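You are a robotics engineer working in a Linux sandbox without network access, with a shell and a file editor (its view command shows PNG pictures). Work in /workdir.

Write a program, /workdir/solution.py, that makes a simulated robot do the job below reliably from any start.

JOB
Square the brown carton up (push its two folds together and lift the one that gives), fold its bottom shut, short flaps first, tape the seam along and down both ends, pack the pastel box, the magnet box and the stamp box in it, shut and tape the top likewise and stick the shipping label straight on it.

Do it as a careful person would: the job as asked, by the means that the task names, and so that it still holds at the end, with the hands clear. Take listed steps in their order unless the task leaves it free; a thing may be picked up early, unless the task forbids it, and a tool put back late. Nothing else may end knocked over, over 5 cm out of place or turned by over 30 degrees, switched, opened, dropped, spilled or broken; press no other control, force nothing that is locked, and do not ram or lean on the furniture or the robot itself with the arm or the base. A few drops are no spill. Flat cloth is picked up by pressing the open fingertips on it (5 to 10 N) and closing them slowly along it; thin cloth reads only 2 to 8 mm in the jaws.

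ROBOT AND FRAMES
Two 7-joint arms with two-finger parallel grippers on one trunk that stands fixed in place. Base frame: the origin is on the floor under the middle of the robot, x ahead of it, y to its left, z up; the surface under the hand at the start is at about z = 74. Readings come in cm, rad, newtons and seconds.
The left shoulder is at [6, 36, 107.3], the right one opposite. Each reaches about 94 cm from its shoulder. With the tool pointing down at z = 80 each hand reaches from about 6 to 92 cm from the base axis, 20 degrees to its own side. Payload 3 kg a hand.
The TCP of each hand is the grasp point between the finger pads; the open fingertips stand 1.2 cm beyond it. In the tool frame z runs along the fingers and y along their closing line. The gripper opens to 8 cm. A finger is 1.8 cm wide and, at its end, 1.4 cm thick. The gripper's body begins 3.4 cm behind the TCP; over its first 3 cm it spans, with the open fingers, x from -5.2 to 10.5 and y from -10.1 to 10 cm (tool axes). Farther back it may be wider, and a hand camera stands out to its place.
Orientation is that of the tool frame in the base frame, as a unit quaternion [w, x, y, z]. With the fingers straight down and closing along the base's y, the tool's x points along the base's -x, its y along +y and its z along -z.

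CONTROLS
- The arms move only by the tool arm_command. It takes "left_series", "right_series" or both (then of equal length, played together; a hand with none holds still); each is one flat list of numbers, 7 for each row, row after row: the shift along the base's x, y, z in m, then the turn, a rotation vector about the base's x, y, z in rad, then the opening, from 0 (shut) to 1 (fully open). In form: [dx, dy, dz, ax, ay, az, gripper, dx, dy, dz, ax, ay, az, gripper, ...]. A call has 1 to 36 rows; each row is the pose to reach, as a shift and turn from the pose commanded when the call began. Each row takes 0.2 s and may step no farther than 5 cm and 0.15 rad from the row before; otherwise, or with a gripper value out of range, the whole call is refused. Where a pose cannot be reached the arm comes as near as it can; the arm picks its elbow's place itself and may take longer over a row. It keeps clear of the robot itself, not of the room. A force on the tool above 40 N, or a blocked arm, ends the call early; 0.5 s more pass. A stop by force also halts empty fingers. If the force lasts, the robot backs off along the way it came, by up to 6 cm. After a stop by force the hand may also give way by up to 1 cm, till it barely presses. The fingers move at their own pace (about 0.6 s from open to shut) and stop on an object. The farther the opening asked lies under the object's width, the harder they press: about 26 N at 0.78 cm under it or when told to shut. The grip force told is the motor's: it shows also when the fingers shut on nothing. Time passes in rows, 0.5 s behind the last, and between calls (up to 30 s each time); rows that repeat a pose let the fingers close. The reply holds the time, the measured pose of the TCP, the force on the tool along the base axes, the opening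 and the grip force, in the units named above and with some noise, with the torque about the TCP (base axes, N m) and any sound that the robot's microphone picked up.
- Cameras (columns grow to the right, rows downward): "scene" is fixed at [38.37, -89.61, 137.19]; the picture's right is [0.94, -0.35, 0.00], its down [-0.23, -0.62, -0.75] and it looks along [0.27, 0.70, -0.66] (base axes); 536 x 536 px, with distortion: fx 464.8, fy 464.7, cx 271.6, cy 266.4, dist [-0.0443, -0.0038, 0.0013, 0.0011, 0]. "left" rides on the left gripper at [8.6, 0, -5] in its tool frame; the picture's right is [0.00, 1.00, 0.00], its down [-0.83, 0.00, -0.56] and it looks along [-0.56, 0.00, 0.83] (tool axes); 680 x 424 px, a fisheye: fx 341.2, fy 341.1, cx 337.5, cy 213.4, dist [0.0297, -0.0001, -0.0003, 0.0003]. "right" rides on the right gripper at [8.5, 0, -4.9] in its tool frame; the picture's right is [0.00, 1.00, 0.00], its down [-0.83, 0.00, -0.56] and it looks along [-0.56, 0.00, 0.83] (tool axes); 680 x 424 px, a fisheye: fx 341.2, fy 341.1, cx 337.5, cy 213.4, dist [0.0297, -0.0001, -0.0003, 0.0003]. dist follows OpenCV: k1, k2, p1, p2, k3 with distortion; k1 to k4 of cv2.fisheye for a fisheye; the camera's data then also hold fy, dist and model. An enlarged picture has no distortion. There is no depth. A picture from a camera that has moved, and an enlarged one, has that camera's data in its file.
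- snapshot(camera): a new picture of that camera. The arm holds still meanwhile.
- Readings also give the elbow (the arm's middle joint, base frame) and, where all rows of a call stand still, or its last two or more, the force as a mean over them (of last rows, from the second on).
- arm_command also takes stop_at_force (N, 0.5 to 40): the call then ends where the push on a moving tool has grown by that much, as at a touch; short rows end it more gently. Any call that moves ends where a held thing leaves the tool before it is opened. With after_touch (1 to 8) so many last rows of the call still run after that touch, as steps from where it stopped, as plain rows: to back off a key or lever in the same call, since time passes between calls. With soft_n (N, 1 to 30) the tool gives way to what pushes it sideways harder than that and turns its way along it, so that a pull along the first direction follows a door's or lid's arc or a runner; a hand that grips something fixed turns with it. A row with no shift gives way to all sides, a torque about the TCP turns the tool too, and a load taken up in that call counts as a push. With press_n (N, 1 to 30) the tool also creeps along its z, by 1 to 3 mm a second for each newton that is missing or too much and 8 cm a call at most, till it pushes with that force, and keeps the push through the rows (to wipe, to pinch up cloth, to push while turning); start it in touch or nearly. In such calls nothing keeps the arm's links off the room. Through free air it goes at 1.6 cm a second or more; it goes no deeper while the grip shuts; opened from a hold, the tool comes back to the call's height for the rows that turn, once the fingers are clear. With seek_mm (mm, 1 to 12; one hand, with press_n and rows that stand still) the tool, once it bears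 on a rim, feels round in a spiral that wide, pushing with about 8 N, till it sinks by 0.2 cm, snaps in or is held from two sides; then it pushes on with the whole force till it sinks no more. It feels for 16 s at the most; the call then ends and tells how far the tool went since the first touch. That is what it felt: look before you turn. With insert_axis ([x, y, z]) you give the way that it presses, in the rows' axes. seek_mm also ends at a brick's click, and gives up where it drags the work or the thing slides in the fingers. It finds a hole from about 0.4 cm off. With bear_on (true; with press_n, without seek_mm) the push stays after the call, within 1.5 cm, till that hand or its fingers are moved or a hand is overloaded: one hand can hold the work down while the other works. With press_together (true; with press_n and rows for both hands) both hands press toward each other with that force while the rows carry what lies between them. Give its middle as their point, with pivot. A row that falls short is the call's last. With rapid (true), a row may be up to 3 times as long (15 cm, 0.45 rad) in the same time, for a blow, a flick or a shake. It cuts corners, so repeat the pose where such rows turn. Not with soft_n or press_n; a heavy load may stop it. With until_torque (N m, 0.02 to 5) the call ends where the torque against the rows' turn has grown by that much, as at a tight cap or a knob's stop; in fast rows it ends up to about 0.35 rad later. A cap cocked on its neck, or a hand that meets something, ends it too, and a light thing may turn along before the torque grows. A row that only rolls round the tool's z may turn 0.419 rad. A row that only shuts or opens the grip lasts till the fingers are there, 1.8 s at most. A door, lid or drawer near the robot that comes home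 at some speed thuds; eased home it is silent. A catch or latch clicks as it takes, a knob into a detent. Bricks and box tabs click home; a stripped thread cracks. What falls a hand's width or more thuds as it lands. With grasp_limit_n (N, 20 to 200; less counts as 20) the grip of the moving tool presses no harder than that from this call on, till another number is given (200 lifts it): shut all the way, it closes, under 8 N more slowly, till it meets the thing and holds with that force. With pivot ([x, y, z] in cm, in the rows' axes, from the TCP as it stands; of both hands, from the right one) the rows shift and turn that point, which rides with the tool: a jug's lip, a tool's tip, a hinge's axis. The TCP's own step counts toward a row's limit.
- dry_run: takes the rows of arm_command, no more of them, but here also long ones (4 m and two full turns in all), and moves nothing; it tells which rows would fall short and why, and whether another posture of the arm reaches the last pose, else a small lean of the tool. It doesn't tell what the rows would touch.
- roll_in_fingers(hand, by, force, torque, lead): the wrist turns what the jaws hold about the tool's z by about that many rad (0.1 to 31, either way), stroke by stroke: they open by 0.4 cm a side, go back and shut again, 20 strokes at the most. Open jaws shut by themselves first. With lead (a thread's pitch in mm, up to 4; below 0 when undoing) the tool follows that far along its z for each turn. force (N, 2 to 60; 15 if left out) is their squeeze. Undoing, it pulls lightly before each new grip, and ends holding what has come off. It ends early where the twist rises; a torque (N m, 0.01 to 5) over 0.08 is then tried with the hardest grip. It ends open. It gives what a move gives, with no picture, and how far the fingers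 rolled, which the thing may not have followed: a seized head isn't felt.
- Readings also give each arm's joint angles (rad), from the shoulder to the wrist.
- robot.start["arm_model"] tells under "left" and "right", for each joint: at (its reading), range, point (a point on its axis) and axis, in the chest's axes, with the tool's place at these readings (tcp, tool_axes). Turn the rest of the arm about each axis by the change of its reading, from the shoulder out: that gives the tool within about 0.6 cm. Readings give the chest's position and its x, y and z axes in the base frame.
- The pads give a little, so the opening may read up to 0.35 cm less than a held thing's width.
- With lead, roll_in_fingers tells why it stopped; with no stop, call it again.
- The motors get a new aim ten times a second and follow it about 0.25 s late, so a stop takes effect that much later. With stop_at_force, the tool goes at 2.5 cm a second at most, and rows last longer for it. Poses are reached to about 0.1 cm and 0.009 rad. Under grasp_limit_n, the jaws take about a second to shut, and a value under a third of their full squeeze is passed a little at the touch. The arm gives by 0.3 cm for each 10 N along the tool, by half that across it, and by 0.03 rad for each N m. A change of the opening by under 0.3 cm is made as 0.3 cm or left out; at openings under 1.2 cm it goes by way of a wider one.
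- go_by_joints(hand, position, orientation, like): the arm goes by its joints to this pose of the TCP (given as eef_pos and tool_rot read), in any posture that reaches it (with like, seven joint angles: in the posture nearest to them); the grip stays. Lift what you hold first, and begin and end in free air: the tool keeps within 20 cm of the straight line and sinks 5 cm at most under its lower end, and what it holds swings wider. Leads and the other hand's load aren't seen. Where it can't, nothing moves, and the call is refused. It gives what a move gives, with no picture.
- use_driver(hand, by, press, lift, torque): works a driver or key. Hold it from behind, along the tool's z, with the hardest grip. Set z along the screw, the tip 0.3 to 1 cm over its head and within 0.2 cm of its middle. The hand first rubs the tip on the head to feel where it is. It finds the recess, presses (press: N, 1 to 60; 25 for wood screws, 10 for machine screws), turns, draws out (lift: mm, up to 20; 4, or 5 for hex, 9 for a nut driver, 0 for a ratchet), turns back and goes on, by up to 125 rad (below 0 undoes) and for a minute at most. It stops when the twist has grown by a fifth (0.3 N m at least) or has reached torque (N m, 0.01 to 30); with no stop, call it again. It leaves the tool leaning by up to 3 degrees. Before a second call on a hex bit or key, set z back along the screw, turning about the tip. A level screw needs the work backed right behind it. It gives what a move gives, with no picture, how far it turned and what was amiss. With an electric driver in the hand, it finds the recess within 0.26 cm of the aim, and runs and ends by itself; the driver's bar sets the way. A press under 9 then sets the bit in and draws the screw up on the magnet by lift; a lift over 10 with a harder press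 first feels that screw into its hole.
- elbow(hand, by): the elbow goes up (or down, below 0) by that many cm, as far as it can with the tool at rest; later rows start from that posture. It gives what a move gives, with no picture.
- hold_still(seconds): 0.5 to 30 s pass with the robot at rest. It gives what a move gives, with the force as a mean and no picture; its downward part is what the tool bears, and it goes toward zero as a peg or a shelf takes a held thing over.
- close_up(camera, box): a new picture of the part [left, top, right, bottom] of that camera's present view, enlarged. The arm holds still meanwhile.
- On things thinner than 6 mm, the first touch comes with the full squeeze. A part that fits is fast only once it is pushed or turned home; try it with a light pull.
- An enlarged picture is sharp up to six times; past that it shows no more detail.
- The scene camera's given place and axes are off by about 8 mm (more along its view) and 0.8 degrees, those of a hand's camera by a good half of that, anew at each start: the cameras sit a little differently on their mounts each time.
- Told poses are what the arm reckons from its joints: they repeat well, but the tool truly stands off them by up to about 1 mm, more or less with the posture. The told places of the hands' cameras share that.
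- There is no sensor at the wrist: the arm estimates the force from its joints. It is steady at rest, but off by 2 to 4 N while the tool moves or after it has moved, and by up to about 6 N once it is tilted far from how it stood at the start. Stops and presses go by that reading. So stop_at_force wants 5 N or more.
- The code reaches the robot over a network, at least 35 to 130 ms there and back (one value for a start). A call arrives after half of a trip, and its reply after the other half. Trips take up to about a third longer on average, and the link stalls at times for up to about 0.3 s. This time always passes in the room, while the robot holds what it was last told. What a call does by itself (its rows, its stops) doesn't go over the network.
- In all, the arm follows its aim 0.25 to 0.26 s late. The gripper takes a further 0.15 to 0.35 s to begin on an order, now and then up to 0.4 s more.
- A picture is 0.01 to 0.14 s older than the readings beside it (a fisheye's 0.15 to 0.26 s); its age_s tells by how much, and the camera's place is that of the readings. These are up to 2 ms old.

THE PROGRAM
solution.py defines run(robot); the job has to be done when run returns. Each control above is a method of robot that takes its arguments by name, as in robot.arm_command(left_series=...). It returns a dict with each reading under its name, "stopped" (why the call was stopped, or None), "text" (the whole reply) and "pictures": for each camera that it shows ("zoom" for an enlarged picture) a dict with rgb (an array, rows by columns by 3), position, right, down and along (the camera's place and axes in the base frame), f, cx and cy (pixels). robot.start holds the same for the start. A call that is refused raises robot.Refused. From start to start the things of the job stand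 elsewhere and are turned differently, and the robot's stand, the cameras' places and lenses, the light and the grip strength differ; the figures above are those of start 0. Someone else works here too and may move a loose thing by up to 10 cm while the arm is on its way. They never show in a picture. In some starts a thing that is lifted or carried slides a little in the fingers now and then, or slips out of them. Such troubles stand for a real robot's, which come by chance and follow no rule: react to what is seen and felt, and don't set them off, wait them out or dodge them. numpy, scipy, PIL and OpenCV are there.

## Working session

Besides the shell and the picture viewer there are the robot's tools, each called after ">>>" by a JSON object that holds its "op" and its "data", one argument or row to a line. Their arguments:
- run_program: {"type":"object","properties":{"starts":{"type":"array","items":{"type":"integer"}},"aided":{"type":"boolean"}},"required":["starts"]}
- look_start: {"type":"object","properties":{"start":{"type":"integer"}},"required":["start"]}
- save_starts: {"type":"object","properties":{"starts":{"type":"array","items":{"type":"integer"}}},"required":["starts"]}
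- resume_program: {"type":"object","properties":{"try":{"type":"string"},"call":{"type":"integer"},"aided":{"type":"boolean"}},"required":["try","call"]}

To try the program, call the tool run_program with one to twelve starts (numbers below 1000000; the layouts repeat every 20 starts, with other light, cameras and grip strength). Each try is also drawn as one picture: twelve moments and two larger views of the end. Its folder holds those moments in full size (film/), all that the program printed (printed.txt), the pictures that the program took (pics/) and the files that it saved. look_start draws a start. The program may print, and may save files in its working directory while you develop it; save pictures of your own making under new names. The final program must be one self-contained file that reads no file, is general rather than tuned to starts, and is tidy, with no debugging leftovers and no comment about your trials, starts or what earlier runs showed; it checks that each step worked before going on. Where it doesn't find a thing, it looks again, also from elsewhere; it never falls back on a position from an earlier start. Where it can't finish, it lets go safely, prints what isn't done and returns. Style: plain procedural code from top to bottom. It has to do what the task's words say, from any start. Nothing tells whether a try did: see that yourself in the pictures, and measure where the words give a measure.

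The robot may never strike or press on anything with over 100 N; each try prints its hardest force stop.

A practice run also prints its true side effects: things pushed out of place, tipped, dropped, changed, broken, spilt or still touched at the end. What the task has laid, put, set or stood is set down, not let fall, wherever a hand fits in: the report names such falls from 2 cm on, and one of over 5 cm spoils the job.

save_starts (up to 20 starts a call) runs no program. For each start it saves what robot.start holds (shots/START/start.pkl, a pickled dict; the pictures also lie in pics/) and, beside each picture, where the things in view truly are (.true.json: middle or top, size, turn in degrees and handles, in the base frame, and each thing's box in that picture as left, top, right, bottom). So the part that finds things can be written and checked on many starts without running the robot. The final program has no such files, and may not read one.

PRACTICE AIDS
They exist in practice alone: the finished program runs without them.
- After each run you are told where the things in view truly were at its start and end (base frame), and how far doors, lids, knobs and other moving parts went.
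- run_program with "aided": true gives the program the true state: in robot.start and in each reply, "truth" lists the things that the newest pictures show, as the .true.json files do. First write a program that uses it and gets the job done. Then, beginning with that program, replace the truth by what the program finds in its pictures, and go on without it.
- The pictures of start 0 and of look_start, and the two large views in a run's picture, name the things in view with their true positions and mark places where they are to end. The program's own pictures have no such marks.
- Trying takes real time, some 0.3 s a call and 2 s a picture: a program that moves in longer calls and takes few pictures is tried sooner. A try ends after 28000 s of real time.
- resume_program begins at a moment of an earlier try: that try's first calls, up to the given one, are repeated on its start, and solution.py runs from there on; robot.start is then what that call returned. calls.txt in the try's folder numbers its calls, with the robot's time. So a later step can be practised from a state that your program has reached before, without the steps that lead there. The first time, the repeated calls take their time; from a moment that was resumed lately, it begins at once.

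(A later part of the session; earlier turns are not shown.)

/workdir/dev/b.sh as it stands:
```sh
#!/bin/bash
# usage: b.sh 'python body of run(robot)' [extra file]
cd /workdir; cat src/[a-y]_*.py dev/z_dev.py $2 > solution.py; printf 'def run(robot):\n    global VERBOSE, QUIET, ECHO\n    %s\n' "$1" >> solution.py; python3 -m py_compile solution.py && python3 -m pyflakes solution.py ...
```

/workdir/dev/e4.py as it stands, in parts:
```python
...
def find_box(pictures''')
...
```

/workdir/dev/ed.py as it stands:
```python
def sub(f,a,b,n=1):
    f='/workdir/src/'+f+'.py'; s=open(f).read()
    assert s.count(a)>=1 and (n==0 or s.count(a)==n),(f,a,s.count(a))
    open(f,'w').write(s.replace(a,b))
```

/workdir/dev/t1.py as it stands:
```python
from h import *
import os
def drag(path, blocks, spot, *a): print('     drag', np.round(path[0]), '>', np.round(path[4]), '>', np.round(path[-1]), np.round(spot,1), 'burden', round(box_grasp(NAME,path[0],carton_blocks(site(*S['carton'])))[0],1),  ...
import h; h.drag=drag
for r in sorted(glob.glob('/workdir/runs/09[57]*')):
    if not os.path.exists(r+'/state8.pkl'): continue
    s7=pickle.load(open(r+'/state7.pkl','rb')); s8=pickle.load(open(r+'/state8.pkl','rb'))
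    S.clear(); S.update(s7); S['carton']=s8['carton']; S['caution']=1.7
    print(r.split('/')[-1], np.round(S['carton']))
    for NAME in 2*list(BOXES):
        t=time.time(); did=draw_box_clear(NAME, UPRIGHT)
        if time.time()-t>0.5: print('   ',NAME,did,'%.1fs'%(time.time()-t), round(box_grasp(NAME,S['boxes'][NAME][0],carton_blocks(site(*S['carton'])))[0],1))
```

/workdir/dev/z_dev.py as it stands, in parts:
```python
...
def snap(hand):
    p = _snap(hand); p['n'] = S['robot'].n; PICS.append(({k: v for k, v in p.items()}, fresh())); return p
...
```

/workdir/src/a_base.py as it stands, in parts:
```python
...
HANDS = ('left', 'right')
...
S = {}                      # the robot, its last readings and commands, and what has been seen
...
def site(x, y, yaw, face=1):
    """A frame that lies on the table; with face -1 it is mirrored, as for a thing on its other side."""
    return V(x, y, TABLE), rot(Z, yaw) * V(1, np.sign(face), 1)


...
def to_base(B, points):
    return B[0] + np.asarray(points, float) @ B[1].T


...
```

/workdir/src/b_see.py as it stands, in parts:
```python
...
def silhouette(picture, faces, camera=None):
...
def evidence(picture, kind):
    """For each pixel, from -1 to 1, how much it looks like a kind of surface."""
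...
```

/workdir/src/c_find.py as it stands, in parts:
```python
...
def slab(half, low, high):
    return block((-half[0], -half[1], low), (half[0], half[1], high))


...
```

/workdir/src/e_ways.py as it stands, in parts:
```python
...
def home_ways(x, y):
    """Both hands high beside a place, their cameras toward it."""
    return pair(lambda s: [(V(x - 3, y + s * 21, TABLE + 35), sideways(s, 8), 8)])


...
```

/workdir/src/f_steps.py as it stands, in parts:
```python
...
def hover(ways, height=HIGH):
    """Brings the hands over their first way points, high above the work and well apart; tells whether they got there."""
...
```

```bash
cd /workdir/dev; cat > t.py <<'EOF'
from ed import sub
sub('f_steps', '''    """Pictures of the carton from both sides. A box that they show in another place is booked there."""
    hover(home_ways(*S['carton'][:2]))
    pictures = [snap(hand) for hand in HANDS]
    for name, (place, _) in S['boxes'].items():
        found = find_box(pictures, name)
        if found and np.hypot(*(found[0] - place)[:2]) > 1.5:
            S['boxes'][name] = found
''', '''    """Pictures of the carton from both sides. A box that has left its place is booked where they show it."""
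    hover(home_ways(*S['carton'][:2]))
    pictures = [snap(hand) for hand in HANDS]
    for name, box in S['boxes'].items():
        if any(table_shows(p, *box) for p in pictures):
            S['boxes'][name] = find_box(pictures, name) or box
''')
sub('c_find', '''def shows_inside(''', '''def table_shows(picture, place, size):
    """Whether the bare table shows where a box was."""
    mask = silhouette(picture, to_base(site(*place), slab(size / 2, 0, size[2])))
    return (mask * (evidence(picture, 'wood') > 0)).sum() > 0.45 * mask.sum() + 25


def shows_inside(''')
EOF
python3 t.py; sed -i "s/S.clear(); S.update(s7);/S.clear(); S.update(s7); S['boxes']=pickle.load(open(r+'\/state1.pkl','rb'))['boxes'];/" t1.py; python3 t1.py | grep -v True | sed 's/np.float64//g'
```

```text
095_start200 [ 58. -30.  62.]
       ease -0.1 [0.0, 0.0, 0.0, 0.0, 0.0, 0.0, 0.0, 0.0, 0.0]
     drag [49. -7. 79.] > [48. -6. 79.] > [48. -4. 79.] [-0.7 -0.4  2.6] burden 9.0 > 0.0
       ease -0.1 [0.0, 0.0, 0.0, 0.0, 0.0, 0.0, 0.0, 0.0, 0.0]
     drag [58. -8. 36.] > [58. -7. 36.] > [58. -5. 36.] [-0.4 -0.6  3.6] burden 6.6 > 0.0
095_start201 [ 57. -22.  58.]
       ease -0.0 [0.0, 0.0, 0.0, 0.0, 0.0, 0.0, 0.0, 0.0, 0.0]
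     drag [55.  4.  3.] > [55.  5.  3.] > [55.  6.  3.] [-0.  -0.7  3.2] burden 3.2 > 0.0
095_start202 [ 62. -21.  60.]
       ease -0.8 [0.0, 0.0, 0.0, 0.0, 0.0, 0.0, 0.0, 0.0, 0.0]
     drag [56.  1.  2.] > [60.  3.  2.] > [64.  5.  2.] [-0.8 -0.4  2.6] burden 18.1 > 0.0
       ease -0.7 [0.0, 0.0, 0.0, 0.0, 0.0, 0.0, 0.0, 0.0, 0.0]
     drag [81. -0. 53.] > [79. -0. 65.] > [78. -0. 78.] [ 0.3 -0.7  3.6] burden 103.6 > 0.0
095_start203 [ 56. -24.  54.]
       ease -0.2 [0.0, 0.0, 0.0, 0.0, 0.0, 0.0, 0.0, 0.0, 0.0]
     drag [57. 17. 80.] > [56. 18. 80.] > [54. 19. 80.] [-0.3 -0.8  2.6] burden 16.6 > 0.0
       ease -0.1 [0.0, 0.0, 0.0, 0.0, 0.0, 0.0, 0.0, 0.0, 0.0]
     drag [59.  1. -1.] > [59.  2. -1.] > [59.  3. -1.] [ 0.  -0.7  3.2] burden 2.6 > 0.0
       ease -0.6 [0.0, 0.0, 0.0, 0.0, 0.0, 0.0, 0.0, 0.0, 0.0]
     drag [ 71.  -4. 144.] > [ 71.  -4. 132.] > [ 72.  -4. 119.] [0.3 0.4 3.6] burden 5.9 > 0.0
095_start205 [ 56. -22.  55.]
095_start206 [ 54. -23.  51.]
095_start207 [ 56. -19.  60.]
       ease -1.0 [0.0, 0.0, 0.0, 0.0, 0.0, 0.0, 0.0, 0.0, 0.0]
     drag [ 62.  -0. -12.] > [61.  2.  0.] > [59.  5. 13.] [ 0.4 -0.8  2.6] burden 41.1 > 0.0
095_start208 [ 55. -27.  66.]
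       ease -0.4 [0.0, 0.0, 0.0, 0.0, 0.0, 0.0, 0.0, 0.0, 0.0]
     drag [ 82.  -3. 102.] > [80. -3. 99.] > [77. -3. 95.] [-0.1 -0.8  3.2] burden 104.1 > 0.0
       ease -0.1 [0.0, 0.0, 0.0, 0.0, 0.0, 0.0, 0.0, 0.0, 0.0]
     drag [ 66.  -5. 155.] > [ 68.  -5. 151.] > [ 69.  -5. 148.] [0.7 0.4 3.6] burden 2.7 > 0.0
       ease -1.0 [0.0, 0.0, 0.0, 0.0, 0.0, 0.0, 0.0, 0.0, 0.0]
     drag [77. -3. 95.] > [78. -1. 95.] > [79.  0. 95.] [-0.7  0.5  3.2] burden 2.3 > 0.9
095_start210 [ 50. -34.  62.]
       ease -0.0 [0.0, 0.0, 0.0, 0.0, 0.0, 0.0, 0.0, 0.0, 0.0]
     drag [49.  5. 70.] > [48.  5. 70.] > [47.  5. 70.] [ 0.4 -0.6  2.6] burden 2.4 > 0.0
       ease -0.2 [0.0, 0.0, 0.0, 0.0, 0.0, 0.0, 0.0, 0.0, 0.0]
     drag [ 70.  -8. 152.] > [ 70. -11. 152.] > [ 70. -13. 152.] [ 0.4 -0.7  3.2] burden 10.8 > 0.0
       ease -0.1 [0.0, 0.0, 0.0, 0.0, 0.0, 0.0, 0.0, 0.0, 0.0]
     drag [ 51. -11. 160.] > [ 51.  -9. 160.] > [ 51.  -8. 160.] [-0.3  0.7  3.6] burden 14.8 > 0.0
095_start211 [ 50. -18.  52.]
095_start216 [ 53. -25.  51.]
       ease -0.0 [0.0, 0.0, 0.0, 0.0, 0.0, 0.0, 0.0, 0.0, 0.0]
     drag [ 51.   4. 156.] > [ 50.   4. 156.] > [ 49.   5. 156.] [-0.6 -0.3  3.6] burden 4.7 > 0.0
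095_start218 [ 56. -18.  57.]
097_start211 [ 50. -22.  50.]
097_start300 [ 55. -30.  61.]
       ease -0.1 [0.0, 0.0, 0.0, 0.0, 0.0, 0.0, 0.0, 0.0, 0.0]
     drag [48. -7. 78.] > [48. -5. 78.] > [48. -4. 78.] [-0.7 -0.2  2.6] burden 13.2 > 0.0
097_start302 [ 61. -24.  59.]
       ease -0.5 [0.0, 0.0, 0.0, 0.0, 0.0, 0.0, 0.0, 0.0, 0.0]
     drag [56.  1.  2.] > [60.  1.  2.] > [63.  2.  2.] [-0.9 -0.1  2.6] burden 9.6 > 0.0
       ease -0.2 [0.0, 0.0, 0.0, 0.0, 0.0, 0.0, 0.0, 0.0, 0.0]
     drag [81. -0. 52.] > [80.  1. 52.] > [79.  3. 52.] [-0.3 -0.7  3.6] burden 103.9 > 0.0
097_start304 [ 56. -31.  61.]
097_start307 [ 56. -22.  56.]
       ease -0.8 [0.0, 0.0, 0.0, 0.0, 0.0, 0.0, 0.0, 0.0, 0.0]
     drag [ 62.  -0. 167.] > [ 60.   1. 180.] > [ 58.   2. 192.] [-0.7  0.4  2.6] burden 8.9 > 0.0
097_start309 [ 54. -23.  52.]
       ease -0.2 [0.0, 0.0, 0.0, 0.0, 0.0, 0.0, 0.0, 0.0, 0.0]
     drag [52.  6. 97.] > [53.  4. 94.] > [54.  2. 90.] [0.8 0.1 3.6] burden 17.4 > 0.0
097_start312 [ 51. -29.  47.]
       ease -0.0 [0.0, 0.0, 0.0, 0.0, 0.0, 0.0, 0.0, 0.0, 0.0]
     drag [ 36.   9. 103.] > [ 35.   8. 103.] > [ 34.   8. 103.] [ 0.  -0.7  2.6] burden 3.3 > 0.0
097_start314 [ 60. -26.  58.]
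       ease -1.7 [(3.4), (1.6), (0.4), 0.0, 0.0, 0.0, 0.0, 0.0, 0.0]
     drag [ 48.  -6. 127.] > [ 50.  -4. 111.] > [49. -1. 94.] [-0.7  0.4  2.6] burden 15.8 > 0.3
       ease -0.2 [0.0, 0.0, 0.0, 0.0, 0.0, 0.0, 0.0, 0.0, 0.0]
     drag [66. -4. 62.] > [66. -3. 58.] > [66. -1. 55.] [-0.7 -0.4  3.6] burden 6.7 > 0.0
097_start315 [ 58. -22.  57.]
       ease -0.2 [0.0, 0.0, 0.0, 0.0, 0.0, 0.0, 0.0, 0.0, 0.0]
     drag [48.  6. 16.] > [50.  6. 16.] > [52.  6. 16.] [-0.8  0.2  2.6] burden 3.4 > 0.0
097_start317 [ 61. -25.  59.]
       ease -0.8 [0.0, 0.0, 0.0, 0.0, 0.0, 0.0, 0.0, 0.0, 0.0]
     drag [61. 10. 90.] > [59. 14. 90.] > [57. 18. 90.] [-0.8 -0.4  2.6] burden 38.0 > 0.0
       ease -0.1 [0.0, 0.0, 0.0, 0.0, 0.0, 0.0, 0.0, 0.0, 0.0]
     drag [ 57.  -5. 145.] > [ 57.  -3. 145.] > [ 56.  -1. 145.] [-0.6  0.5  3.2] burden 14.4 > 0.0
       ease -1.8 [0.0, 0.0, 0.0, 0.0, 0.0, 0.0, 0.0, 0.0, (0.0)]
     drag [ 68.  -3. 148.] > [ 69.  -2. 128.] > [ 69.  -1. 108.] [-0.2  0.7  3.6] burden 17.6 > 0.1
097_start319 [ 61. -25.  55.]
       ease -0.2 [0.0, 0.0, 0.0, 0.0, 0.0, 0.0, 0.0, 0.0, 0.0]
     drag [53. -2. 16.] > [55. -0. 16.] > [56.  2. 16.] [-0.7 -0.4  3.2] burden 14.2 > 0.0
       ease -1.2 [0.0, 0.0, 0.0, 0.0, 0.0, 0.0, 0.0, 0.0, 0.0]
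     drag [ 80. -12. 123.] > [ 78.  -9. 111.] > [75. -6. 98.] [-0.8 -0.3  3.6] burden 113.8 > 0.0
```

```bash
cd /workdir; sed -i "/print('       ease'/d" src/f_steps.py; grep -n "print" src/*.py; sed -n '/^def draw_box_clear/,/^def look_for_box/p' src/f_steps.py; dev/b.sh 'ECHO=False; dev_run(robot,STEPS)'
```

```text
src/z_run.py:9:            print('Stopped: %s. Not done: %s.' % (trouble, ', '.join(s.__name__.replace('_', ' ') for s in STEPS[done:])))
src/z_run.py:12:        print('The carton is packed, taped and labelled.')
src/z_run.py:16:        print('The hands could not be taken clear: %s' % trouble)
def draw_box_clear(name, flaps):
    """Draws a box over the table if it is awkward to take where it lies; tells whether it did."""
    B, (start, size) = site(*S['carton']), S['boxes'][name]
    blocks, carton = obstacles(name) + carton_blocks(B, flaps), carton_blocks(B)

    def room(A):
        balls = outline_balls(A, size[:2] / 2, (1,))
        return (3 * crowding(balls, blocks, 1.2) + 3 * max(0.0, S['table'][0] + 1.5 - balls[:, 0].min()) ** 2
                + 3 * max(0.0, balls[:, 1].max() + 1.5 - S['table'][2]) ** 2)

    def ease(q):
        return -(box_grasp(name, q, carton)[0] + sum(room(site(*(start + (q - start) * t))) for t in (0.33, 0.67, 1))
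                 + 0.01 * np.hypot(*(q - start)[:2]) ** 2 + 0.001 * (q[2] - start[2]) ** 2)

    here = box_grasp(name, start, carton)[0]
    if here < 2:
        return False
    tries = [start + V(r * cos(a), r * sin(a), turn) for r in (4, 9, 15) for a in range(0, 360, 30) for turn in (0, 40, -40)]
    goal = climb(ease, max(tries, key=ease), V(2, 2, 15), 2)[0]
    if box_grasp(name, goal, carton)[0] > here - 1:
        return False
    back = rot(Z, -(start + goal)[2] / 2) @ V(*(start - goal)[:2], 0)       # pressed behind its middle, it does not tip
    drag(drag_path(start, goal, room), blocks, back / (np.linalg.norm(back) + 1) + Z * size[2], ALL_ROUND, 1.6, 7)
    S['boxes'][name] = goal, size
    return True


def look_for_box(name, pictures=()):
```

>>> {"op": "run_program", "data": {
  "starts": [313,401,403,405,406,408,409,410,415,416,418,419],
  "aided": true
}}

```text
start 313: the program ran to its end; ended at 1041 s after 633 calls; force stops 0; side effects: none; picture: runs/099_start313/film.png
truly, at the start (base frame, cm): brown carton middle [72.3, -10.7, 74.2], turned -87.0 degrees; pastel box middle [53.5, 16.7, 75.3], turned -91.0 degrees; brown carton inside top [67.9, -10.9, 81.8], turned -87.0 degrees; magnet box middle [62.1, 5.8, 75.6], turned -101.0 degrees; stamp box middle [66.2, 17.4, 75.8], turned 73.0 degrees; shipping label middle [80.3, 14.7, 81.5], turned -61.0 degrees; brown carton back bottom flap middle [64.1, -26.1, 75.1], turned to 0.0 degrees (shut 90.0, open 0.0); brown carton right bottom flap middle [64.7, -29.6, 74.4], turned to -0.0 degrees (shut 90.0, open 0.0); brown carton front bottom flap middle [63.5, -11.1, 74.2], turned to 0.0 degrees (shut 90.0, open 0.0); brown carton back wall middle [73.0, -25.7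, 75.1], turned to 178.0 degrees (shut 90.0, open 0.0); brown carton left bottom flap middle [63.7, -7.6, 74.8], turned to 0.0 degrees (shut 90.0, open 0.0); brown carton right wall middle [73.1, -29.2, 74.4], turned to 2.0 degrees (shut 90.0, open 0.0); label feeder middle [82.6, 15.9, 77.7], turned -61.0 degrees; brown carton left wall middle [72.2, -7.2, 74.8], turned to 2.0 degrees (shut 90.0, open 0.0); brown carton back top flap middle [81.9, -25.3, 75.1], turned to 0.0 degrees (shut 90.0, open 0.0); brown carton right top flap middle [81.6, -28.8, 74.4], turned to -0.0 degrees (shut 90.0, open 0.0)
truly, at the end (base frame, cm): brown carton middle [60.6, -13.9, 79.2], turned 0.0 degrees; shipping label middle [60.6, -18.3, 84.5], turned -89.0 degrees; brown carton back top flap middle [61.2, -25.4, 84.3], turned to 90.2 degrees (shut 90.0, open 0.0); brown carton front top flap middle [60.6, -17.7, 84.3], turned to 90.4 degrees (shut 90.0, open 0.0); brown carton back wall middle [61.2, -29.2, 79.2], turned to 92.3 degrees (shut 90.0, open 0.0); brown carton left top flap middle [53.5, -21.5, 83.7], turned to 93.4 degrees (shut 90.0, open 0.0); brown carton right top flap middle [68.3, -21.6, 83.6], turned to 95.2 degrees (shut 90.0, open 0.0); red tape gun middle [68.3, -50.2, 76.9], turned 10.0 degrees; brown carton left wall middle [49.7, -21.6, 79.2], turned to 87.7 degrees (shut 90.0, open 0.0); brown carton right wall middle [72.1, -21.5, 79.2], turned to 87.7 degrees (shut 90.0, open 0.0); label feeder middle [82.6, 15.9, 77.7], turned -61.0 degrees
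truly, parts that move: brown carton back bottom flap turns from 90 (shut) to 0 (open) degrees: 0 at the start, -1.9 to 90.5 on the way, 90 at the end; brown carton right bottom flap turns from 90 (shut) to 0 (open) degrees: -0 at the start, -0.8 to 160.9 on the way, 91.9 at the end; brown carton front bottom flap turns from 90 (shut) to 0 (open) degrees: 0 at the start, -0.1 to 90.5 on the way, 90 at the end; brown carton back wall turns from 90 (shut) to 0 (open) degrees: 178 at the start, 70.6 to 178 on the way, 92.3 at the end; brown carton left bottom flap turns from 90 (shut) to 0 (open) degrees: 0 at the start, -1.4 to 159.7 on the way, 91.3 at the end; brown carton right wall turns from 90 (shut) to 0 (open) degrees: 2 at the start, 2 to 109.4 on the way, 87.7 at the end; brown carton left wall turns from 90 (shut) to 0 (open) degrees: 2 at the start, 2 to 109.4 on the way, 87.7 at the end; brown carton back top flap turns from 90 (shut) to 0 (open) degrees: 0 at the start, -122.3 to 90.5 on the way, 90.2 at the end
== end at call 633 t=1040

start 401: the program ran to its end; ended at 1002 s after 629 calls; force stops 0; side effects: none; picture: runs/099_start401/film.png
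truly, at the start (base frame, cm): brown carton middle [68.6, -13.9, 74.2], turned -77.0 degrees; pastel box middle [55.9, 23.7, 75.3], turned -50.0 degrees; brown carton inside top [64.2, -14.9, 81.8], turned -77.0 degrees; magnet box middle [55.1, 3.5, 75.6], turned 3.0 degrees; stamp box middle [64.9, 4.0, 75.8], turned -136.0 degrees; shipping label middle [71.9, 20.2, 81.5], turned -59.0 degrees; label feeder middle [74.1, 21.5, 77.7], turned -59.0 degrees; brown carton back bottom flap middle [63.3, -30.6, 75.1], turned to 0.0 degrees (shut 90.0, open 0.0); brown carton right bottom flap middle [64.5, -33.9, 74.4], turned to -0.0 degrees (shut 90.0, open 0.0); brown carton front bottom flap middle [59.9, -16.0, 74.2], turned to 0.0 degrees (shut 90.0, open 0.0); brown carton back wall middle [72.0, -28.5, 75.1], turned to 178.0 degrees (shut 90.0, open 0.0); brown carton left bottom flap middle [59.5, -12.4, 74.8], turned to 0.0 degrees (shut 90.0, open 0.0); brown carton right wall middle [72.8, -32.0, 74.4], turned to 2.0 degrees (shut 90.0, open 0.0); red tape gun middle [62.9, -50.6, 76.9], turned 10.0 degrees; brown carton left wall middle [67.8, -10.5, 74.8], turned to 2.0 degrees (shut 90.0, open 0.0); brown carton back top flap middle [80.6, -26.5, 75.1], turned to -0.0 degrees (shut 90.0, open 0.0)
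truly, at the end (base frame, cm): brown carton middle [56.9, -16.1, 79.2], turned 0.0 degrees; shipping label middle [56.9, -20.5, 84.5], turned -89.0 degrees; brown carton front top flap middle [56.9, -19.9, 84.3], turned to 90.5 degrees (shut 90.0, open 0.0); brown carton back top flap middle [57.4, -27.6, 84.3], turned to 90.3 degrees (shut 90.0, open 0.0); brown carton back wall middle [57.4, -31.4, 79.2], turned to 91.7 degrees (shut 90.0, open 0.0); brown carton left top flap middle [49.7, -23.7, 83.6], turned to 95.2 degrees (shut 90.0, open 0.0); red tape gun middle [63.2, -50.7, 76.9], turned 10.0 degrees; brown carton right top flap middle [64.5, -23.8, 83.6], turned to 95.0 degrees (shut 90.0, open 0.0); brown carton left wall middle [45.9, -23.8, 79.2], turned to 88.3 degrees (shut 90.0, open 0.0); brown carton right wall middle [68.3, -23.7, 79.2], turned to 88.3 degrees (shut 90.0, open 0.0); label feeder middle [74.1, 21.5, 77.7], turned -59.0 degrees
truly, parts that move: brown carton back bottom flap turns from 90 (shut) to 0 (open) degrees: 0 at the start, -2 to 90.6 on the way, 90 at the end; brown carton right bottom flap turns from 90 (shut) to 0 (open) degrees: -0 at the start, -0.4 to 161.4 on the way, 92.1 at the end; brown carton front bottom flap turns from 90 (shut) to 0 (open) degrees: 0 at the start, 0 to 90.5 on the way, 90 at the end; brown carton back wall turns from 90 (shut) to 0 (open) degrees: 178 at the start, 70.7 to 178 on the way, 91.7 at the end; brown carton left bottom flap turns from 90 (shut) to 0 (open) degrees: 0 at the start, -0.3 to 159.5 on the way, 91.3 at the end; brown carton right wall turns from 90 (shut) to 0 (open) degrees: 2 at the start, 2 to 109.3 on the way, 88.3 at the end; brown carton left wall turns from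 90 (shut) to 0 (open) degrees: 2 at the start, 2 to 109.3 on the way, 88.3 at the end; brown carton back top flap turns from 90 (shut) to 0 (open) degrees: -0 at the start, -123.3 to 90.5 on the way, 90.3 at the end
== end at call 629 t=1002

start 403: the program ran to its end; ended at 1194 s after 724 calls; force stops 0; side effects: none; picture: runs/099_start403/film.png
truly, at the start (base frame, cm): brown carton middle [46.0, -14.9, 74.2], turned -78.0 degrees; pastel box middle [57.1, 16.8, 75.3], turned 81.0 degrees; brown carton inside top [41.6, -15.9, 81.8], turned -78.0 degrees; magnet box middle [59.1, 1.0, 75.6], turned 179.0 degrees; stamp box middle [70.8, -4.3, 75.8], turned 145.0 degrees; shipping label middle [69.0, 11.1, 81.5], turned -93.0 degrees; brown carton back wall middle [49.2, -29.5, 75.1], turned to 178.0 degrees (shut 90.0, open 0.0); brown carton back top flap middle [57.8, -27.6, 75.1], turned to 0.0 degrees (shut 90.0, open 0.0); brown carton right top flap middle [58.2, -31.1, 74.4], turned to -0.0 degrees (shut 90.0, open 0.0); brown carton right wall middle [49.9, -33.0, 74.4], turned to 2.0 degrees (shut 90.0, open 0.0); brown carton back bottom flap middle [40.5, -31.4, 75.1], turned to 0.0 degrees (shut 90.0, open 0.0); brown carton right bottom flap middle [41.6, -34.8, 74.4], turned to -0.0 degrees (shut 90.0, open 0.0); label feeder middle [71.6, 11.0, 77.7], turned -93.0 degrees; brown carton front top flap middle [54.6, -13.0, 74.2], turned to 0.0 degrees (shut 90.0, open 0.0); red tape gun middle [52.9, -55.6, 76.9], turned 10.0 degrees; brown carton left top flap middle [53.5, -9.6, 74.8], turned to 0.0 degrees (shut 90.0, open 0.0)
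truly, at the end (base frame, cm): brown carton middle [54.2, -16.0, 79.2], turned 1.0 degrees; shipping label middle [54.4, -20.4, 84.5], turned -89.0 degrees; brown carton front top flap middle [54.2, -19.8, 84.3], turned to 90.5 degrees (shut 90.0, open 0.0); brown carton back top flap middle [54.6, -27.5, 84.3], turned to 90.3 degrees (shut 90.0, open 0.0); brown carton back wall middle [54.7, -31.3, 79.2], turned to 91.1 degrees (shut 90.0, open 0.0); brown carton left top flap middle [47.1, -23.7, 83.6], turned to 94.5 degrees (shut 90.0, open 0.0); red tape gun middle [52.6, -55.3, 76.9], turned 10.0 degrees; brown carton right top flap middle [61.8, -23.6, 83.7], turned to 94.0 degrees (shut 90.0, open 0.0); brown carton left wall middle [43.3, -23.9, 79.2], turned to 88.9 degrees (shut 90.0, open 0.0); brown carton right wall middle [65.6, -23.4, 79.2], turned to 88.9 degrees (shut 90.0, open 0.0); label feeder middle [71.6, 11.0, 77.7], turned -93.0 degrees; carton leaflet middle [84.3, -32.1, 87.3], turned -94.0 degrees
truly, parts that move: brown carton back wall turns from 90 (shut) to 0 (open) degrees: 178 at the start, 70.8 to 178 on the way, 91.1 at the end; brown carton back top flap turns from 90 (shut) to 0 (open) degrees: 0 at the start, -122.4 to 90.5 on the way, 90.3 at the end; brown carton right top flap turns from 90 (shut) to 0 (open) degrees: -0 at the start, -35.8 to 158.5 on the way, 94 at the end; brown carton right wall turns from 90 (shut) to 0 (open) degrees: 2 at the start, 2 to 109.2 on the way, 88.9 at the end; brown carton back bottom flap turns from 90 (shut) to 0 (open) degrees: 0 at the start, -2 to 90.6 on the way, 90 at the end; brown carton right bottom flap turns from 90 (shut) to 0 (open) degrees: -0 at the start, -0.4 to 161.4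 on the way, 92.3 at the end; brown carton front top flap turns from 90 (shut) to 0 (open) degrees: 0 at the start, -125.3 to 90.6 on the way, 90.5 at the end; brown carton left top flap turns from 90 (shut) to 0 (open) degrees: 0 at the start, -35.1 to 159.4 on the way, 94.5 at the end
== end at call 724 t=1194

start 405: the program ran to its end; ended at 1010 s after 632 calls; force stops 0; side effects: none; picture: runs/099_start405/film.png
truly, at the start (base frame, cm): brown carton middle [44.4, -17.1, 74.2], turned -86.0 degrees; pastel box middle [47.3, 29.1, 75.3], turned -138.0 degrees; brown carton inside top [39.9, -17.4, 81.8], turned -86.0 degrees; magnet box middle [33.0, 13.7, 75.6], turned 149.0 degrees; stamp box middle [47.8, 6.9, 75.8], turned 152.0 degrees; shipping label middle [60.6, 16.4, 81.5], turned -102.0 degrees; label feeder middle [63.2, 15.9, 77.7], turned -102.0 degrees; brown carton back top flap middle [54.3, -31.5, 75.1], turned to 0.0 degrees (shut 90.0, open 0.0); brown carton back wall middle [45.4, -32.1, 75.1], turned to 178.0 degrees (shut 90.0, open 0.0); brown carton front top flap middle [53.2, -16.5, 74.2], turned to 0.0 degrees (shut 90.0, open 0.0); brown carton left top flap middle [52.6, -13.0, 74.8], turned to 0.0 degrees (shut 90.0, open 0.0); brown carton right wall middle [45.7, -35.6, 74.4], turned to 2.0 degrees (shut 90.0, open 0.0); brown carton left wall middle [44.1, -13.6, 74.8], turned to 2.0 degrees (shut 90.0, open 0.0); carton leaflet middle [83.0, -25.0, 87.3], turned -88.0 degrees; brown carton back bottom flap middle [36.5, -32.7, 75.1], turned to 0.0 degrees (shut 90.0, open 0.0); red tape gun middle [47.9, -50.6, 76.9], turned 10.0 degrees
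truly, at the end (base frame, cm): brown carton middle [54.3, -15.5, 79.2], turned 0.0 degrees; shipping label middle [54.6, -20.1, 84.5], turned -89.0 degrees; brown carton front top flap middle [54.3, -19.3, 84.3], turned to 90.4 degrees (shut 90.0, open 0.0); brown carton back top flap middle [54.9, -27.1, 84.3], turned to 90.2 degrees (shut 90.0, open 0.0); red tape gun middle [48.1, -50.4, 76.9], turned 11.0 degrees; brown carton back wall middle [54.9, -30.9, 79.2], turned to 92.5 degrees (shut 90.0, open 0.0); brown carton left top flap middle [47.2, -23.0, 83.6], turned to 94.9 degrees (shut 90.0, open 0.0); brown carton right top flap middle [62.0, -23.4, 83.5], turned to 96.0 degrees (shut 90.0, open 0.0); brown carton left wall middle [43.4, -23.2, 79.2], turned to 87.5 degrees (shut 90.0, open 0.0); label feeder middle [63.1, 15.9, 77.7], turned -102.0 degrees; brown carton right wall middle [65.8, -23.2, 79.2], turned to 87.5 degrees (shut 90.0, open 0.0); carton leaflet middle [83.0, -25.0, 87.3], turned -88.0 degrees
truly, parts that move: brown carton back top flap turns from 90 (shut) to 0 (open) degrees: 0 at the start, -123.6 to 90.5 on the way, 90.2 at the end; brown carton back wall turns from 90 (shut) to 0 (open) degrees: 178 at the start, 70.7 to 178 on the way, 92.5 at the end; brown carton front top flap turns from 90 (shut) to 0 (open) degrees: 0 at the start, -124.2 to 90.5 on the way, 90.4 at the end; brown carton left top flap turns from 90 (shut) to 0 (open) degrees: 0 at the start, -36.4 to 160.3 on the way, 94.9 at the end; brown carton right wall turns from 90 (shut) to 0 (open) degrees: 2 at the start, 2 to 109.3 on the way, 87.5 at the end; brown carton left wall turns from 90 (shut) to 0 (open) degrees: 2 at the start, 2 to 109.3 on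 the way, 87.5 at the end; brown carton back bottom flap turns from 90 (shut) to 0 (open) degrees: 0 at the start, -1.8 to 90.5 on the way, 90 at the end; brown carton right bottom flap turns from 90 (shut) to 0 (open) degrees: -0 at the start, -1 to 162.4 on the way, 92.7 at the end
== end at call 632 t=1010

start 406: the program ran to its end; ended at 1021 s after 627 calls; force stops 0; side effects: none; picture: runs/099_start406/film.png
truly, at the start (base frame, cm): brown carton middle [45.4, -12.0, 74.2], turned -110.0 degrees; pastel box middle [35.2, 10.2, 75.3], turned -95.0 degrees; brown carton inside top [41.2, -10.5, 81.8], turned -110.0 degrees; magnet box middle [46.0, 6.9, 75.6], turned -137.0 degrees; stamp box middle [68.7, 3.5, 75.8], turned -47.0 degrees; shipping label middle [59.5, 16.7, 81.5], turned -89.0 degrees; label feeder middle [62.1, 16.8, 77.7], turned -89.0 degrees; brown carton back top flap middle [48.7, -29.1, 75.1], turned to 0.0 degrees (shut 90.0, open 0.0); brown carton front top flap middle [53.7, -15.0, 74.2], turned to 0.0 degrees (shut 90.0, open 0.0); brown carton left top flap middle [54.6, -11.6, 74.8], turned to 0.0 degrees (shut 90.0, open 0.0); brown carton back wall middle [40.3, -26.1, 75.1], turned to 178.0 degrees (shut 90.0, open 0.0); brown carton left wall middle [46.6, -8.7, 74.8], turned to 2.0 degrees (shut 90.0, open 0.0); brown carton back bottom flap middle [32.0, -23.2, 75.1], turned to 0.0 degrees (shut 90.0, open 0.0); brown carton front bottom flap middle [37.0, -9.0, 74.2], turned to 0.0 degrees (shut 90.0, open 0.0); brown carton left bottom flap middle [38.5, -5.9, 74.8], turned to 0.0 degrees (shut 90.0, open 0.0); carton leaflet middle [79.7, -33.1, 87.3], turned -96.0 degrees
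truly, at the end (base frame, cm): brown carton middle [53.0, -16.1, 79.2], turned 0.0 degrees; shipping label middle [53.0, -20.5, 84.5], turned -90.0 degrees; brown carton back top flap middle [53.2, -27.7, 84.3], turned to 90.4 degrees (shut 90.0, open 0.0); brown carton front top flap middle [53.0, -20.0, 84.3], turned to 90.6 degrees (shut 90.0, open 0.0); brown carton back wall middle [53.2, -31.5, 79.2], turned to 90.5 degrees (shut 90.0, open 0.0); brown carton left top flap middle [45.7, -23.8, 83.5], turned to 95.8 degrees (shut 90.0, open 0.0); red tape gun middle [48.6, -55.3, 76.9], turned 10.0 degrees; brown carton right top flap middle [60.5, -23.8, 83.6], turned to 94.6 degrees (shut 90.0, open 0.0); brown carton left wall middle [41.9, -23.9, 79.2], turned to 89.5 degrees (shut 90.0, open 0.0); brown carton front bottom flap middle [53.0, -20.0, 74.2], turned to 90.0 degrees (shut 90.0, open 0.0); label feeder middle [62.1, 16.8, 77.7], turned -89.0 degrees; brown carton right wall middle [64.3, -23.8, 79.2], turned to 89.5 degrees (shut 90.0, open 0.0); carton leaflet middle [79.7, -33.1, 87.3], turned -96.0 degrees
truly, parts that move: brown carton back top flap turns from 90 (shut) to 0 (open) degrees: 0 at the start, -122.2 to 90.7 on the way, 90.4 at the end; brown carton front top flap turns from 90 (shut) to 0 (open) degrees: 0 at the start, -124.7 to 90.7 on the way, 90.6 at the end; brown carton left top flap turns from 90 (shut) to 0 (open) degrees: 0 at the start, -35.9 to 161.2 on the way, 95.8 at the end; brown carton back wall turns from 90 (shut) to 0 (open) degrees: 178 at the start, 71.1 to 178 on the way, 90.5 at the end; brown carton left wall turns from 90 (shut) to 0 (open) degrees: 2 at the start, 2 to 108.9 on the way, 89.5 at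 the end; brown carton back bottom flap turns from 90 (shut) to 0 (open) degrees: 0 at the start, -1.9 to 90.7 on the way, 90 at the end; brown carton front bottom flap turns from 90 (shut) to 0 (open) degrees: 0 at the start, 0 to 90.7 on the way, 90 at the end; brown carton left bottom flap turns from 90 (shut) to 0 (open) degrees: 0 at the start, -1 to 160.8 on the way, 92.1 at the end
== end at call 627 t=1021

start 408: the program ran to its end; ended at 1145 s after 678 calls; force stops 0; side effects: none; picture: runs/099_start408/film.png
truly, at the start (base frame, cm): brown carton middle [66.3, -23.8, 74.2], turned -80.0 degrees; pastel box middle [49.0, -0.8, 75.3], turned -114.0 degrees; brown carton inside top [62.0, -24.6, 81.8], turned -80.0 degrees; magnet box middle [82.3, -2.8, 75.6], turned -77.0 degrees; stamp box middle [66.1, -5.0, 75.8], turned -25.0 degrees; shipping label middle [68.6, 13.4, 81.5], turned -100.0 degrees; brown carton back bottom flap middle [60.2, -40.1, 75.1], turned to 0.0 degrees (shut 90.0, open 0.0); brown carton right bottom flap middle [61.2, -43.5, 74.4], turned to -0.0 degrees (shut 90.0, open 0.0); brown carton front bottom flap middle [57.6, -25.3, 74.2], turned to 0.0 degrees (shut 90.0, open 0.0); brown carton left bottom flap middle [57.4, -21.8, 74.8], turned to 0.0 degrees (shut 90.0, open 0.0); brown carton back wall middle [69.0, -38.6, 75.1], turned to 178.0 degrees (shut 90.0, open 0.0); brown carton right wall middle [69.6, -42.0, 74.4], turned to 2.0 degrees (shut 90.0, open 0.0); brown carton left wall middle [65.7, -20.3, 74.8], turned to 2.0 degrees (shut 90.0, open 0.0); red tape gun middle [62.9, -60.6, 76.9], turned 10.0 degrees; brown carton back top flap middle [77.7, -37.0, 75.1], turned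 to 0.0 degrees (shut 90.0, open 0.0); brown carton right top flap middle [77.9, -40.5, 74.4], turned to -0.0 degrees (shut 90.0, open 0.0)
truly, at the end (base frame, cm): brown carton middle [56.8, -16.5, 79.2], turned 0.0 degrees; shipping label middle [56.7, -20.9, 84.5], turned -89.0 degrees; brown carton front top flap middle [56.8, -20.3, 84.3], turned to 90.6 degrees (shut 90.0, open 0.0); brown carton back top flap middle [57.2, -28.1, 84.3], turned to 90.3 degrees (shut 90.0, open 0.0); brown carton back wall middle [57.2, -31.9, 79.2], turned to 91.1 degrees (shut 90.0, open 0.0); brown carton left top flap middle [49.6, -24.2, 83.4], turned to 97.1 degrees (shut 90.0, open 0.0); brown carton right top flap middle [64.4, -24.2, 83.6], turned to 94.2 degrees (shut 90.0, open 0.0); red tape gun middle [62.9, -60.5, 76.9], turned 10.0 degrees; brown carton left wall middle [45.8, -24.3, 79.2], turned to 88.9 degrees (shut 90.0, open 0.0); brown carton right wall middle [68.2, -24.1, 79.2], turned to 88.9 degrees (shut 90.0, open 0.0); label feeder middle [71.1, 13.0, 77.7], turned -100.0 degrees
truly, parts that move: brown carton back bottom flap turns from 90 (shut) to 0 (open) degrees: 0 at the start, -2 to 90.6 on the way, 90 at the end; brown carton right bottom flap turns from 90 (shut) to 0 (open) degrees: -0 at the start, -0.4 to 162.3 on the way, 92.8 at the end; brown carton front bottom flap turns from 90 (shut) to 0 (open) degrees: 0 at the start, 0 to 90.6 on the way, 90 at the end; brown carton left bottom flap turns from 90 (shut) to 0 (open) degrees: 0 at the start, -0.9 to 160.9 on the way, 92.2 at the end; brown carton back wall turns from 90 (shut) to 0 (open) degrees: 178 at the start, 71.3 to 178 on the way, 91.1 at the end; brown carton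 right wall turns from 90 (shut) to 0 (open) degrees: 2 at the start, 2 to 108.7 on the way, 88.9 at the end; brown carton left wall turns from 90 (shut) to 0 (open) degrees: 2 at the start, 2 to 108.7 on the way, 88.9 at the end; brown carton back top flap turns from 90 (shut) to 0 (open) degrees: 0 at the start, -123.6 to 90.6 on the way, 90.3 at the end
== end at call 678 t=1145

start 409: the program ran to its end; ended at 1041 s after 650 calls; force stops 0; side effects: none; picture: runs/099_start409/film.png
truly, at the start (base frame, cm): brown carton middle [48.6, -16.7, 74.2], turned -102.0 degrees; pastel box middle [40.9, 2.9, 75.3], turned 172.0 degrees; brown carton inside top [44.2, -15.8, 81.8], turned -102.0 degrees; magnet box middle [41.7, 13.3, 75.6], turned 80.0 degrees; stamp box middle [52.5, 6.1, 75.8], turned -83.0 degrees; shipping label middle [63.8, 10.7, 81.5], turned -97.0 degrees; brown carton back top flap middle [54.1, -33.2, 75.1], turned to 0.0 degrees (shut 90.0, open 0.0); brown carton back wall middle [45.4, -31.3, 75.1], turned to 178.0 degrees (shut 90.0, open 0.0); brown carton back bottom flap middle [36.7, -29.5, 75.1], turned to 0.0 degrees (shut 90.0, open 0.0); red tape gun middle [47.9, -55.6, 76.9], turned 10.0 degrees; label feeder middle [66.4, 10.4, 77.7], turned -97.0 degrees; brown carton front top flap middle [57.3, -18.6, 74.2], turned to 0.0 degrees (shut 90.0, open 0.0); brown carton left top flap middle [57.6, -15.0, 74.8], turned to 0.0 degrees (shut 90.0, open 0.0); brown carton left wall middle [49.3, -13.3, 74.8], turned to 2.0 degrees (shut 90.0, open 0.0); brown carton front bottom flap middle [39.9, -14.8, 74.2], turned to 0.0 degrees (shut 90.0, open 0.0); carton leaflet middle [79.9, -29.4,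 87.3], turned -99.0 degrees
truly, at the end (base frame, cm): brown carton middle [53.7, -16.2, 79.2], turned 0.0 degrees; shipping label middle [53.6, -20.6, 84.5], turned -89.0 degrees; brown carton front top flap middle [53.7, -20.0, 84.3], turned to 90.6 degrees (shut 90.0, open 0.0); brown carton back top flap middle [53.9, -27.8, 84.3], turned to 90.4 degrees (shut 90.0, open 0.0); brown carton back wall middle [54.0, -31.6, 79.2], turned to 90.8 degrees (shut 90.0, open 0.0); brown carton left top flap middle [46.5, -23.9, 83.5], turned to 95.5 degrees (shut 90.0, open 0.0); red tape gun middle [48.2, -55.3, 76.9], turned 11.0 degrees; brown carton right top flap middle [61.2, -23.9, 83.6], turned to 94.0 degrees (shut 90.0, open 0.0); brown carton left wall middle [42.7, -23.9, 79.2], turned to 89.2 degrees (shut 90.0, open 0.0); label feeder middle [66.4, 10.4, 77.7], turned -97.0 degrees; brown carton right wall middle [65.0, -23.9, 79.2], turned to 89.2 degrees (shut 90.0, open 0.0); carton leaflet middle [79.9, -29.4, 87.3], turned -99.0 degrees
truly, parts that move: brown carton back top flap turns from 90 (shut) to 0 (open) degrees: 0 at the start, -123.2 to 90.7 on the way, 90.4 at the end; brown carton back wall turns from 90 (shut) to 0 (open) degrees: 178 at the start, 70.9 to 178 on the way, 90.8 at the end; brown carton back bottom flap turns from 90 (shut) to 0 (open) degrees: 0 at the start, -1.9 to 90.7 on the way, 90 at the end; brown carton front top flap turns from 90 (shut) to 0 (open) degrees: 0 at the start, -124.1 to 90.6 on the way, 90.6 at the end; brown carton left top flap turns from 90 (shut) to 0 (open) degrees: 0 at the start, -36.8 to 161.1 on the way, 95.5 at the end; brown carton left wall turns from 90 (shut) to 0 (open) degrees: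 2 at the start, 2 to 109.1 on the way, 89.2 at the end; brown carton front bottom flap turns from 90 (shut) to 0 (open) degrees: 0 at the start, -0.2 to 90.6 on the way, 90 at the end; brown carton left bottom flap turns from 90 (shut) to 0 (open) degrees: 0 at the start, -1.4 to 159.2 on the way, 91.1 at the end
== end at call 650 t=1041

start 410: the program ran to its end; ended at 1113 s after 680 calls; force stops 0; side effects: none; picture: runs/099_start410/film.png
truly, at the start (base frame, cm): brown carton middle [58.3, -29.0, 74.2], turned -91.0 degrees; pastel box middle [49.4, 5.3, 75.3], turned 70.0 degrees; brown carton inside top [53.8, -28.9, 81.8], turned -91.0 degrees; magnet box middle [69.8, -8.1, 75.6], turned -27.0 degrees; stamp box middle [51.1, -11.0, 75.8], turned -20.0 degrees; shipping label middle [64.3, 3.9, 81.5], turned -84.0 degrees; label feeder middle [66.9, 4.2, 77.7], turned -84.0 degrees; brown carton back bottom flap middle [49.2, -43.9, 75.1], turned to 0.0 degrees (shut 90.0, open 0.0); brown carton back wall middle [58.1, -44.0, 75.1], turned to 178.0 degrees (shut 90.0, open 0.0); brown carton front bottom flap middle [49.4, -28.9, 74.2], turned to 0.0 degrees (shut 90.0, open 0.0); brown carton left bottom flap middle [49.8, -25.4, 74.8], turned to 0.0 degrees (shut 90.0, open 0.0); brown carton back top flap middle [67.0, -44.1, 75.1], turned to 0.0 degrees (shut 90.0, open 0.0); brown carton left wall middle [58.3, -25.5, 74.8], turned to 2.0 degrees (shut 90.0, open 0.0); red tape gun middle [57.9, -65.6, 76.9], turned 10.0 degrees; brown carton front top flap middle [67.1, -29.1, 74.2], turned to 0.0 degrees (shut 90.0, open 0.0); brown carton left top flap middle [66.8, -25.6, 74.8], turned to 0.0 degrees (shut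 90.0, open 0.0)
truly, at the end (base frame, cm): brown carton middle [55.2, -17.8, 79.2], turned 0.0 degrees; shipping label middle [55.3, -22.3, 84.5], turned -89.0 degrees; brown carton front top flap middle [55.2, -21.6, 84.3], turned to 90.4 degrees (shut 90.0, open 0.0); brown carton back top flap middle [55.8, -29.3, 84.3], turned to 90.2 degrees (shut 90.0, open 0.0); brown carton back wall middle [55.8, -33.1, 79.2], turned to 92.2 degrees (shut 90.0, open 0.0); brown carton left top flap middle [48.1, -25.3, 83.6], turned to 94.1 degrees (shut 90.0, open 0.0); brown carton right top flap middle [62.9, -25.6, 83.6], turned to 95.5 degrees (shut 90.0, open 0.0); label feeder middle [66.9, 4.2, 77.7], turned -84.0 degrees; brown carton left wall middle [44.3, -25.5, 79.2], turned to 87.8 degrees (shut 90.0, open 0.0); red tape gun middle [58.0, -65.4, 76.9], turned 10.0 degrees; brown carton right wall middle [66.7, -25.4, 79.2], turned to 87.8 degrees (shut 90.0, open 0.0)
truly, parts that move: brown carton back bottom flap turns from 90 (shut) to 0 (open) degrees: 0 at the start, -1.9 to 90.5 on the way, 90 at the end; brown carton back wall turns from 90 (shut) to 0 (open) degrees: 178 at the start, 71 to 178 on the way, 92.2 at the end; brown carton front bottom flap turns from 90 (shut) to 0 (open) degrees: 0 at the start, -0.1 to 90.5 on the way, 90 at the end; brown carton left bottom flap turns from 90 (shut) to 0 (open) degrees: 0 at the start, -0.5 to 158.3 on the way, 90.5 at the end; brown carton back top flap turns from 90 (shut) to 0 (open) degrees: 0 at the start, -122 to 90.5 on the way, 90.2 at the end; brown carton left wall turns from 90 (shut) to 0 (open) degrees: 2 at the start, 2 to 109 on the way, 87.8 at the end; brown carton front top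 flap turns from 90 (shut) to 0 (open) degrees: 0 at the start, -124.4 to 90.5 on the way, 90.4 at the end; brown carton left top flap turns from 90 (shut) to 0 (open) degrees: 0 at the start, -35.9 to 158.8 on the way, 94.1 at the end
== end at call 680 t=1113

start 415: the program ran to its end; ended at 1025 s after 654 calls; force stops 0; side effects: none; picture: runs/099_start415/film.png
truly, at the start (base frame, cm): brown carton middle [54.5, -10.6, 74.2], turned -96.0 degrees; pastel box middle [48.1, 6.3, 75.3], turned 16.0 degrees; brown carton inside top [50.1, -10.1, 81.8], turned -96.0 degrees; magnet box middle [45.4, 15.9, 75.6], turned 89.0 degrees; stamp box middle [36.0, 3.7, 75.8], turned 16.0 degrees; shipping label middle [66.5, 16.9, 81.5], turned -75.0 degrees; label feeder middle [69.0, 17.6, 77.7], turned -75.0 degrees; brown carton back bottom flap middle [44.1, -24.5, 75.1], turned to 0.0 degrees (shut 90.0, open 0.0); brown carton back wall middle [52.9, -25.5, 75.1], turned to 178.0 degrees (shut 90.0, open 0.0); brown carton right bottom flap middle [44.1, -28.0, 74.4], turned to -0.0 degrees (shut 90.0, open 0.0); brown carton right wall middle [52.5, -29.0, 74.4], turned to 2.0 degrees (shut 90.0, open 0.0); brown carton front bottom flap middle [45.7, -9.6, 74.2], turned to 0.0 degrees (shut 90.0, open 0.0); brown carton back top flap middle [61.8, -26.4, 75.1], turned to 0.0 degrees (shut 90.0, open 0.0); brown carton left bottom flap middle [46.4, -6.2, 74.8], turned to 0.0 degrees (shut 90.0, open 0.0); brown carton left wall middle [54.9, -7.1, 74.8], turned to 2.0 degrees (shut 90.0, open 0.0); brown carton right top flap middle [61.0, -29.9, 74.4], turned to -0.0 degrees (shut 90.0, open 0.0)
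truly, at the end (base frame, cm): brown carton middle [57.6, -15.0, 79.2], turned 0.0 degrees; shipping label middle [57.6, -19.5, 84.5], turned -88.0 degrees; brown carton front top flap middle [57.6, -18.8, 84.3], turned to 90.5 degrees (shut 90.0, open 0.0); brown carton back top flap middle [58.1, -26.5, 84.3], turned to 90.3 degrees (shut 90.0, open 0.0); red tape gun middle [53.5, -50.7, 76.9], turned 10.0 degrees; brown carton back wall middle [58.1, -30.3, 79.2], turned to 91.9 degrees (shut 90.0, open 0.0); brown carton left top flap middle [50.4, -22.6, 83.6], turned to 95.2 degrees (shut 90.0, open 0.0); brown carton right top flap middle [65.2, -22.7, 83.6], turned to 94.8 degrees (shut 90.0, open 0.0); brown carton left wall middle [46.6, -22.7, 79.2], turned to 88.1 degrees (shut 90.0, open 0.0); brown carton right wall middle [69.0, -22.6, 79.2], turned to 88.1 degrees (shut 90.0, open 0.0); label feeder middle [69.0, 17.6, 77.7], turned -75.0 degrees; carton leaflet middle [88.8, -12.5, 87.3], turned -89.0 degrees
truly, parts that move: brown carton back bottom flap turns from 90 (shut) to 0 (open) degrees: 0 at the start, -1.9 to 90.5 on the way, 90 at the end; brown carton back wall turns from 90 (shut) to 0 (open) degrees: 178 at the start, 71.1 to 178 on the way, 91.9 at the end; brown carton right bottom flap turns from 90 (shut) to 0 (open) degrees: -0 at the start, -0.9 to 161.8 on the way, 92.2 at the end; brown carton right wall turns from 90 (shut) to 0 (open) degrees: 2 at the start, 2 to 108.9 on the way, 88.1 at the end; brown carton front bottom flap turns from 90 (shut) to 0 (open) degrees: 0 at the start, 0 to 90.5 on the way, 90 at the end; brown carton back top flap turns from 90 (shut) to 0 (open) degrees: 0 at the start, -122.1 to 90.6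 on the way, 90.3 at the end; brown carton left bottom flap turns from 90 (shut) to 0 (open) degrees: 0 at the start, -0.2 to 159.4 on the way, 91.1 at the end; brown carton left wall turns from 90 (shut) to 0 (open) degrees: 2 at the start, 2 to 108.9 on the way, 88.1 at the end
== end at call 654 t=1025

start 416: the program ran to its end; ended at 1112 s after 692 calls; force stops 0; side effects: none; picture: runs/099_start416/film.png
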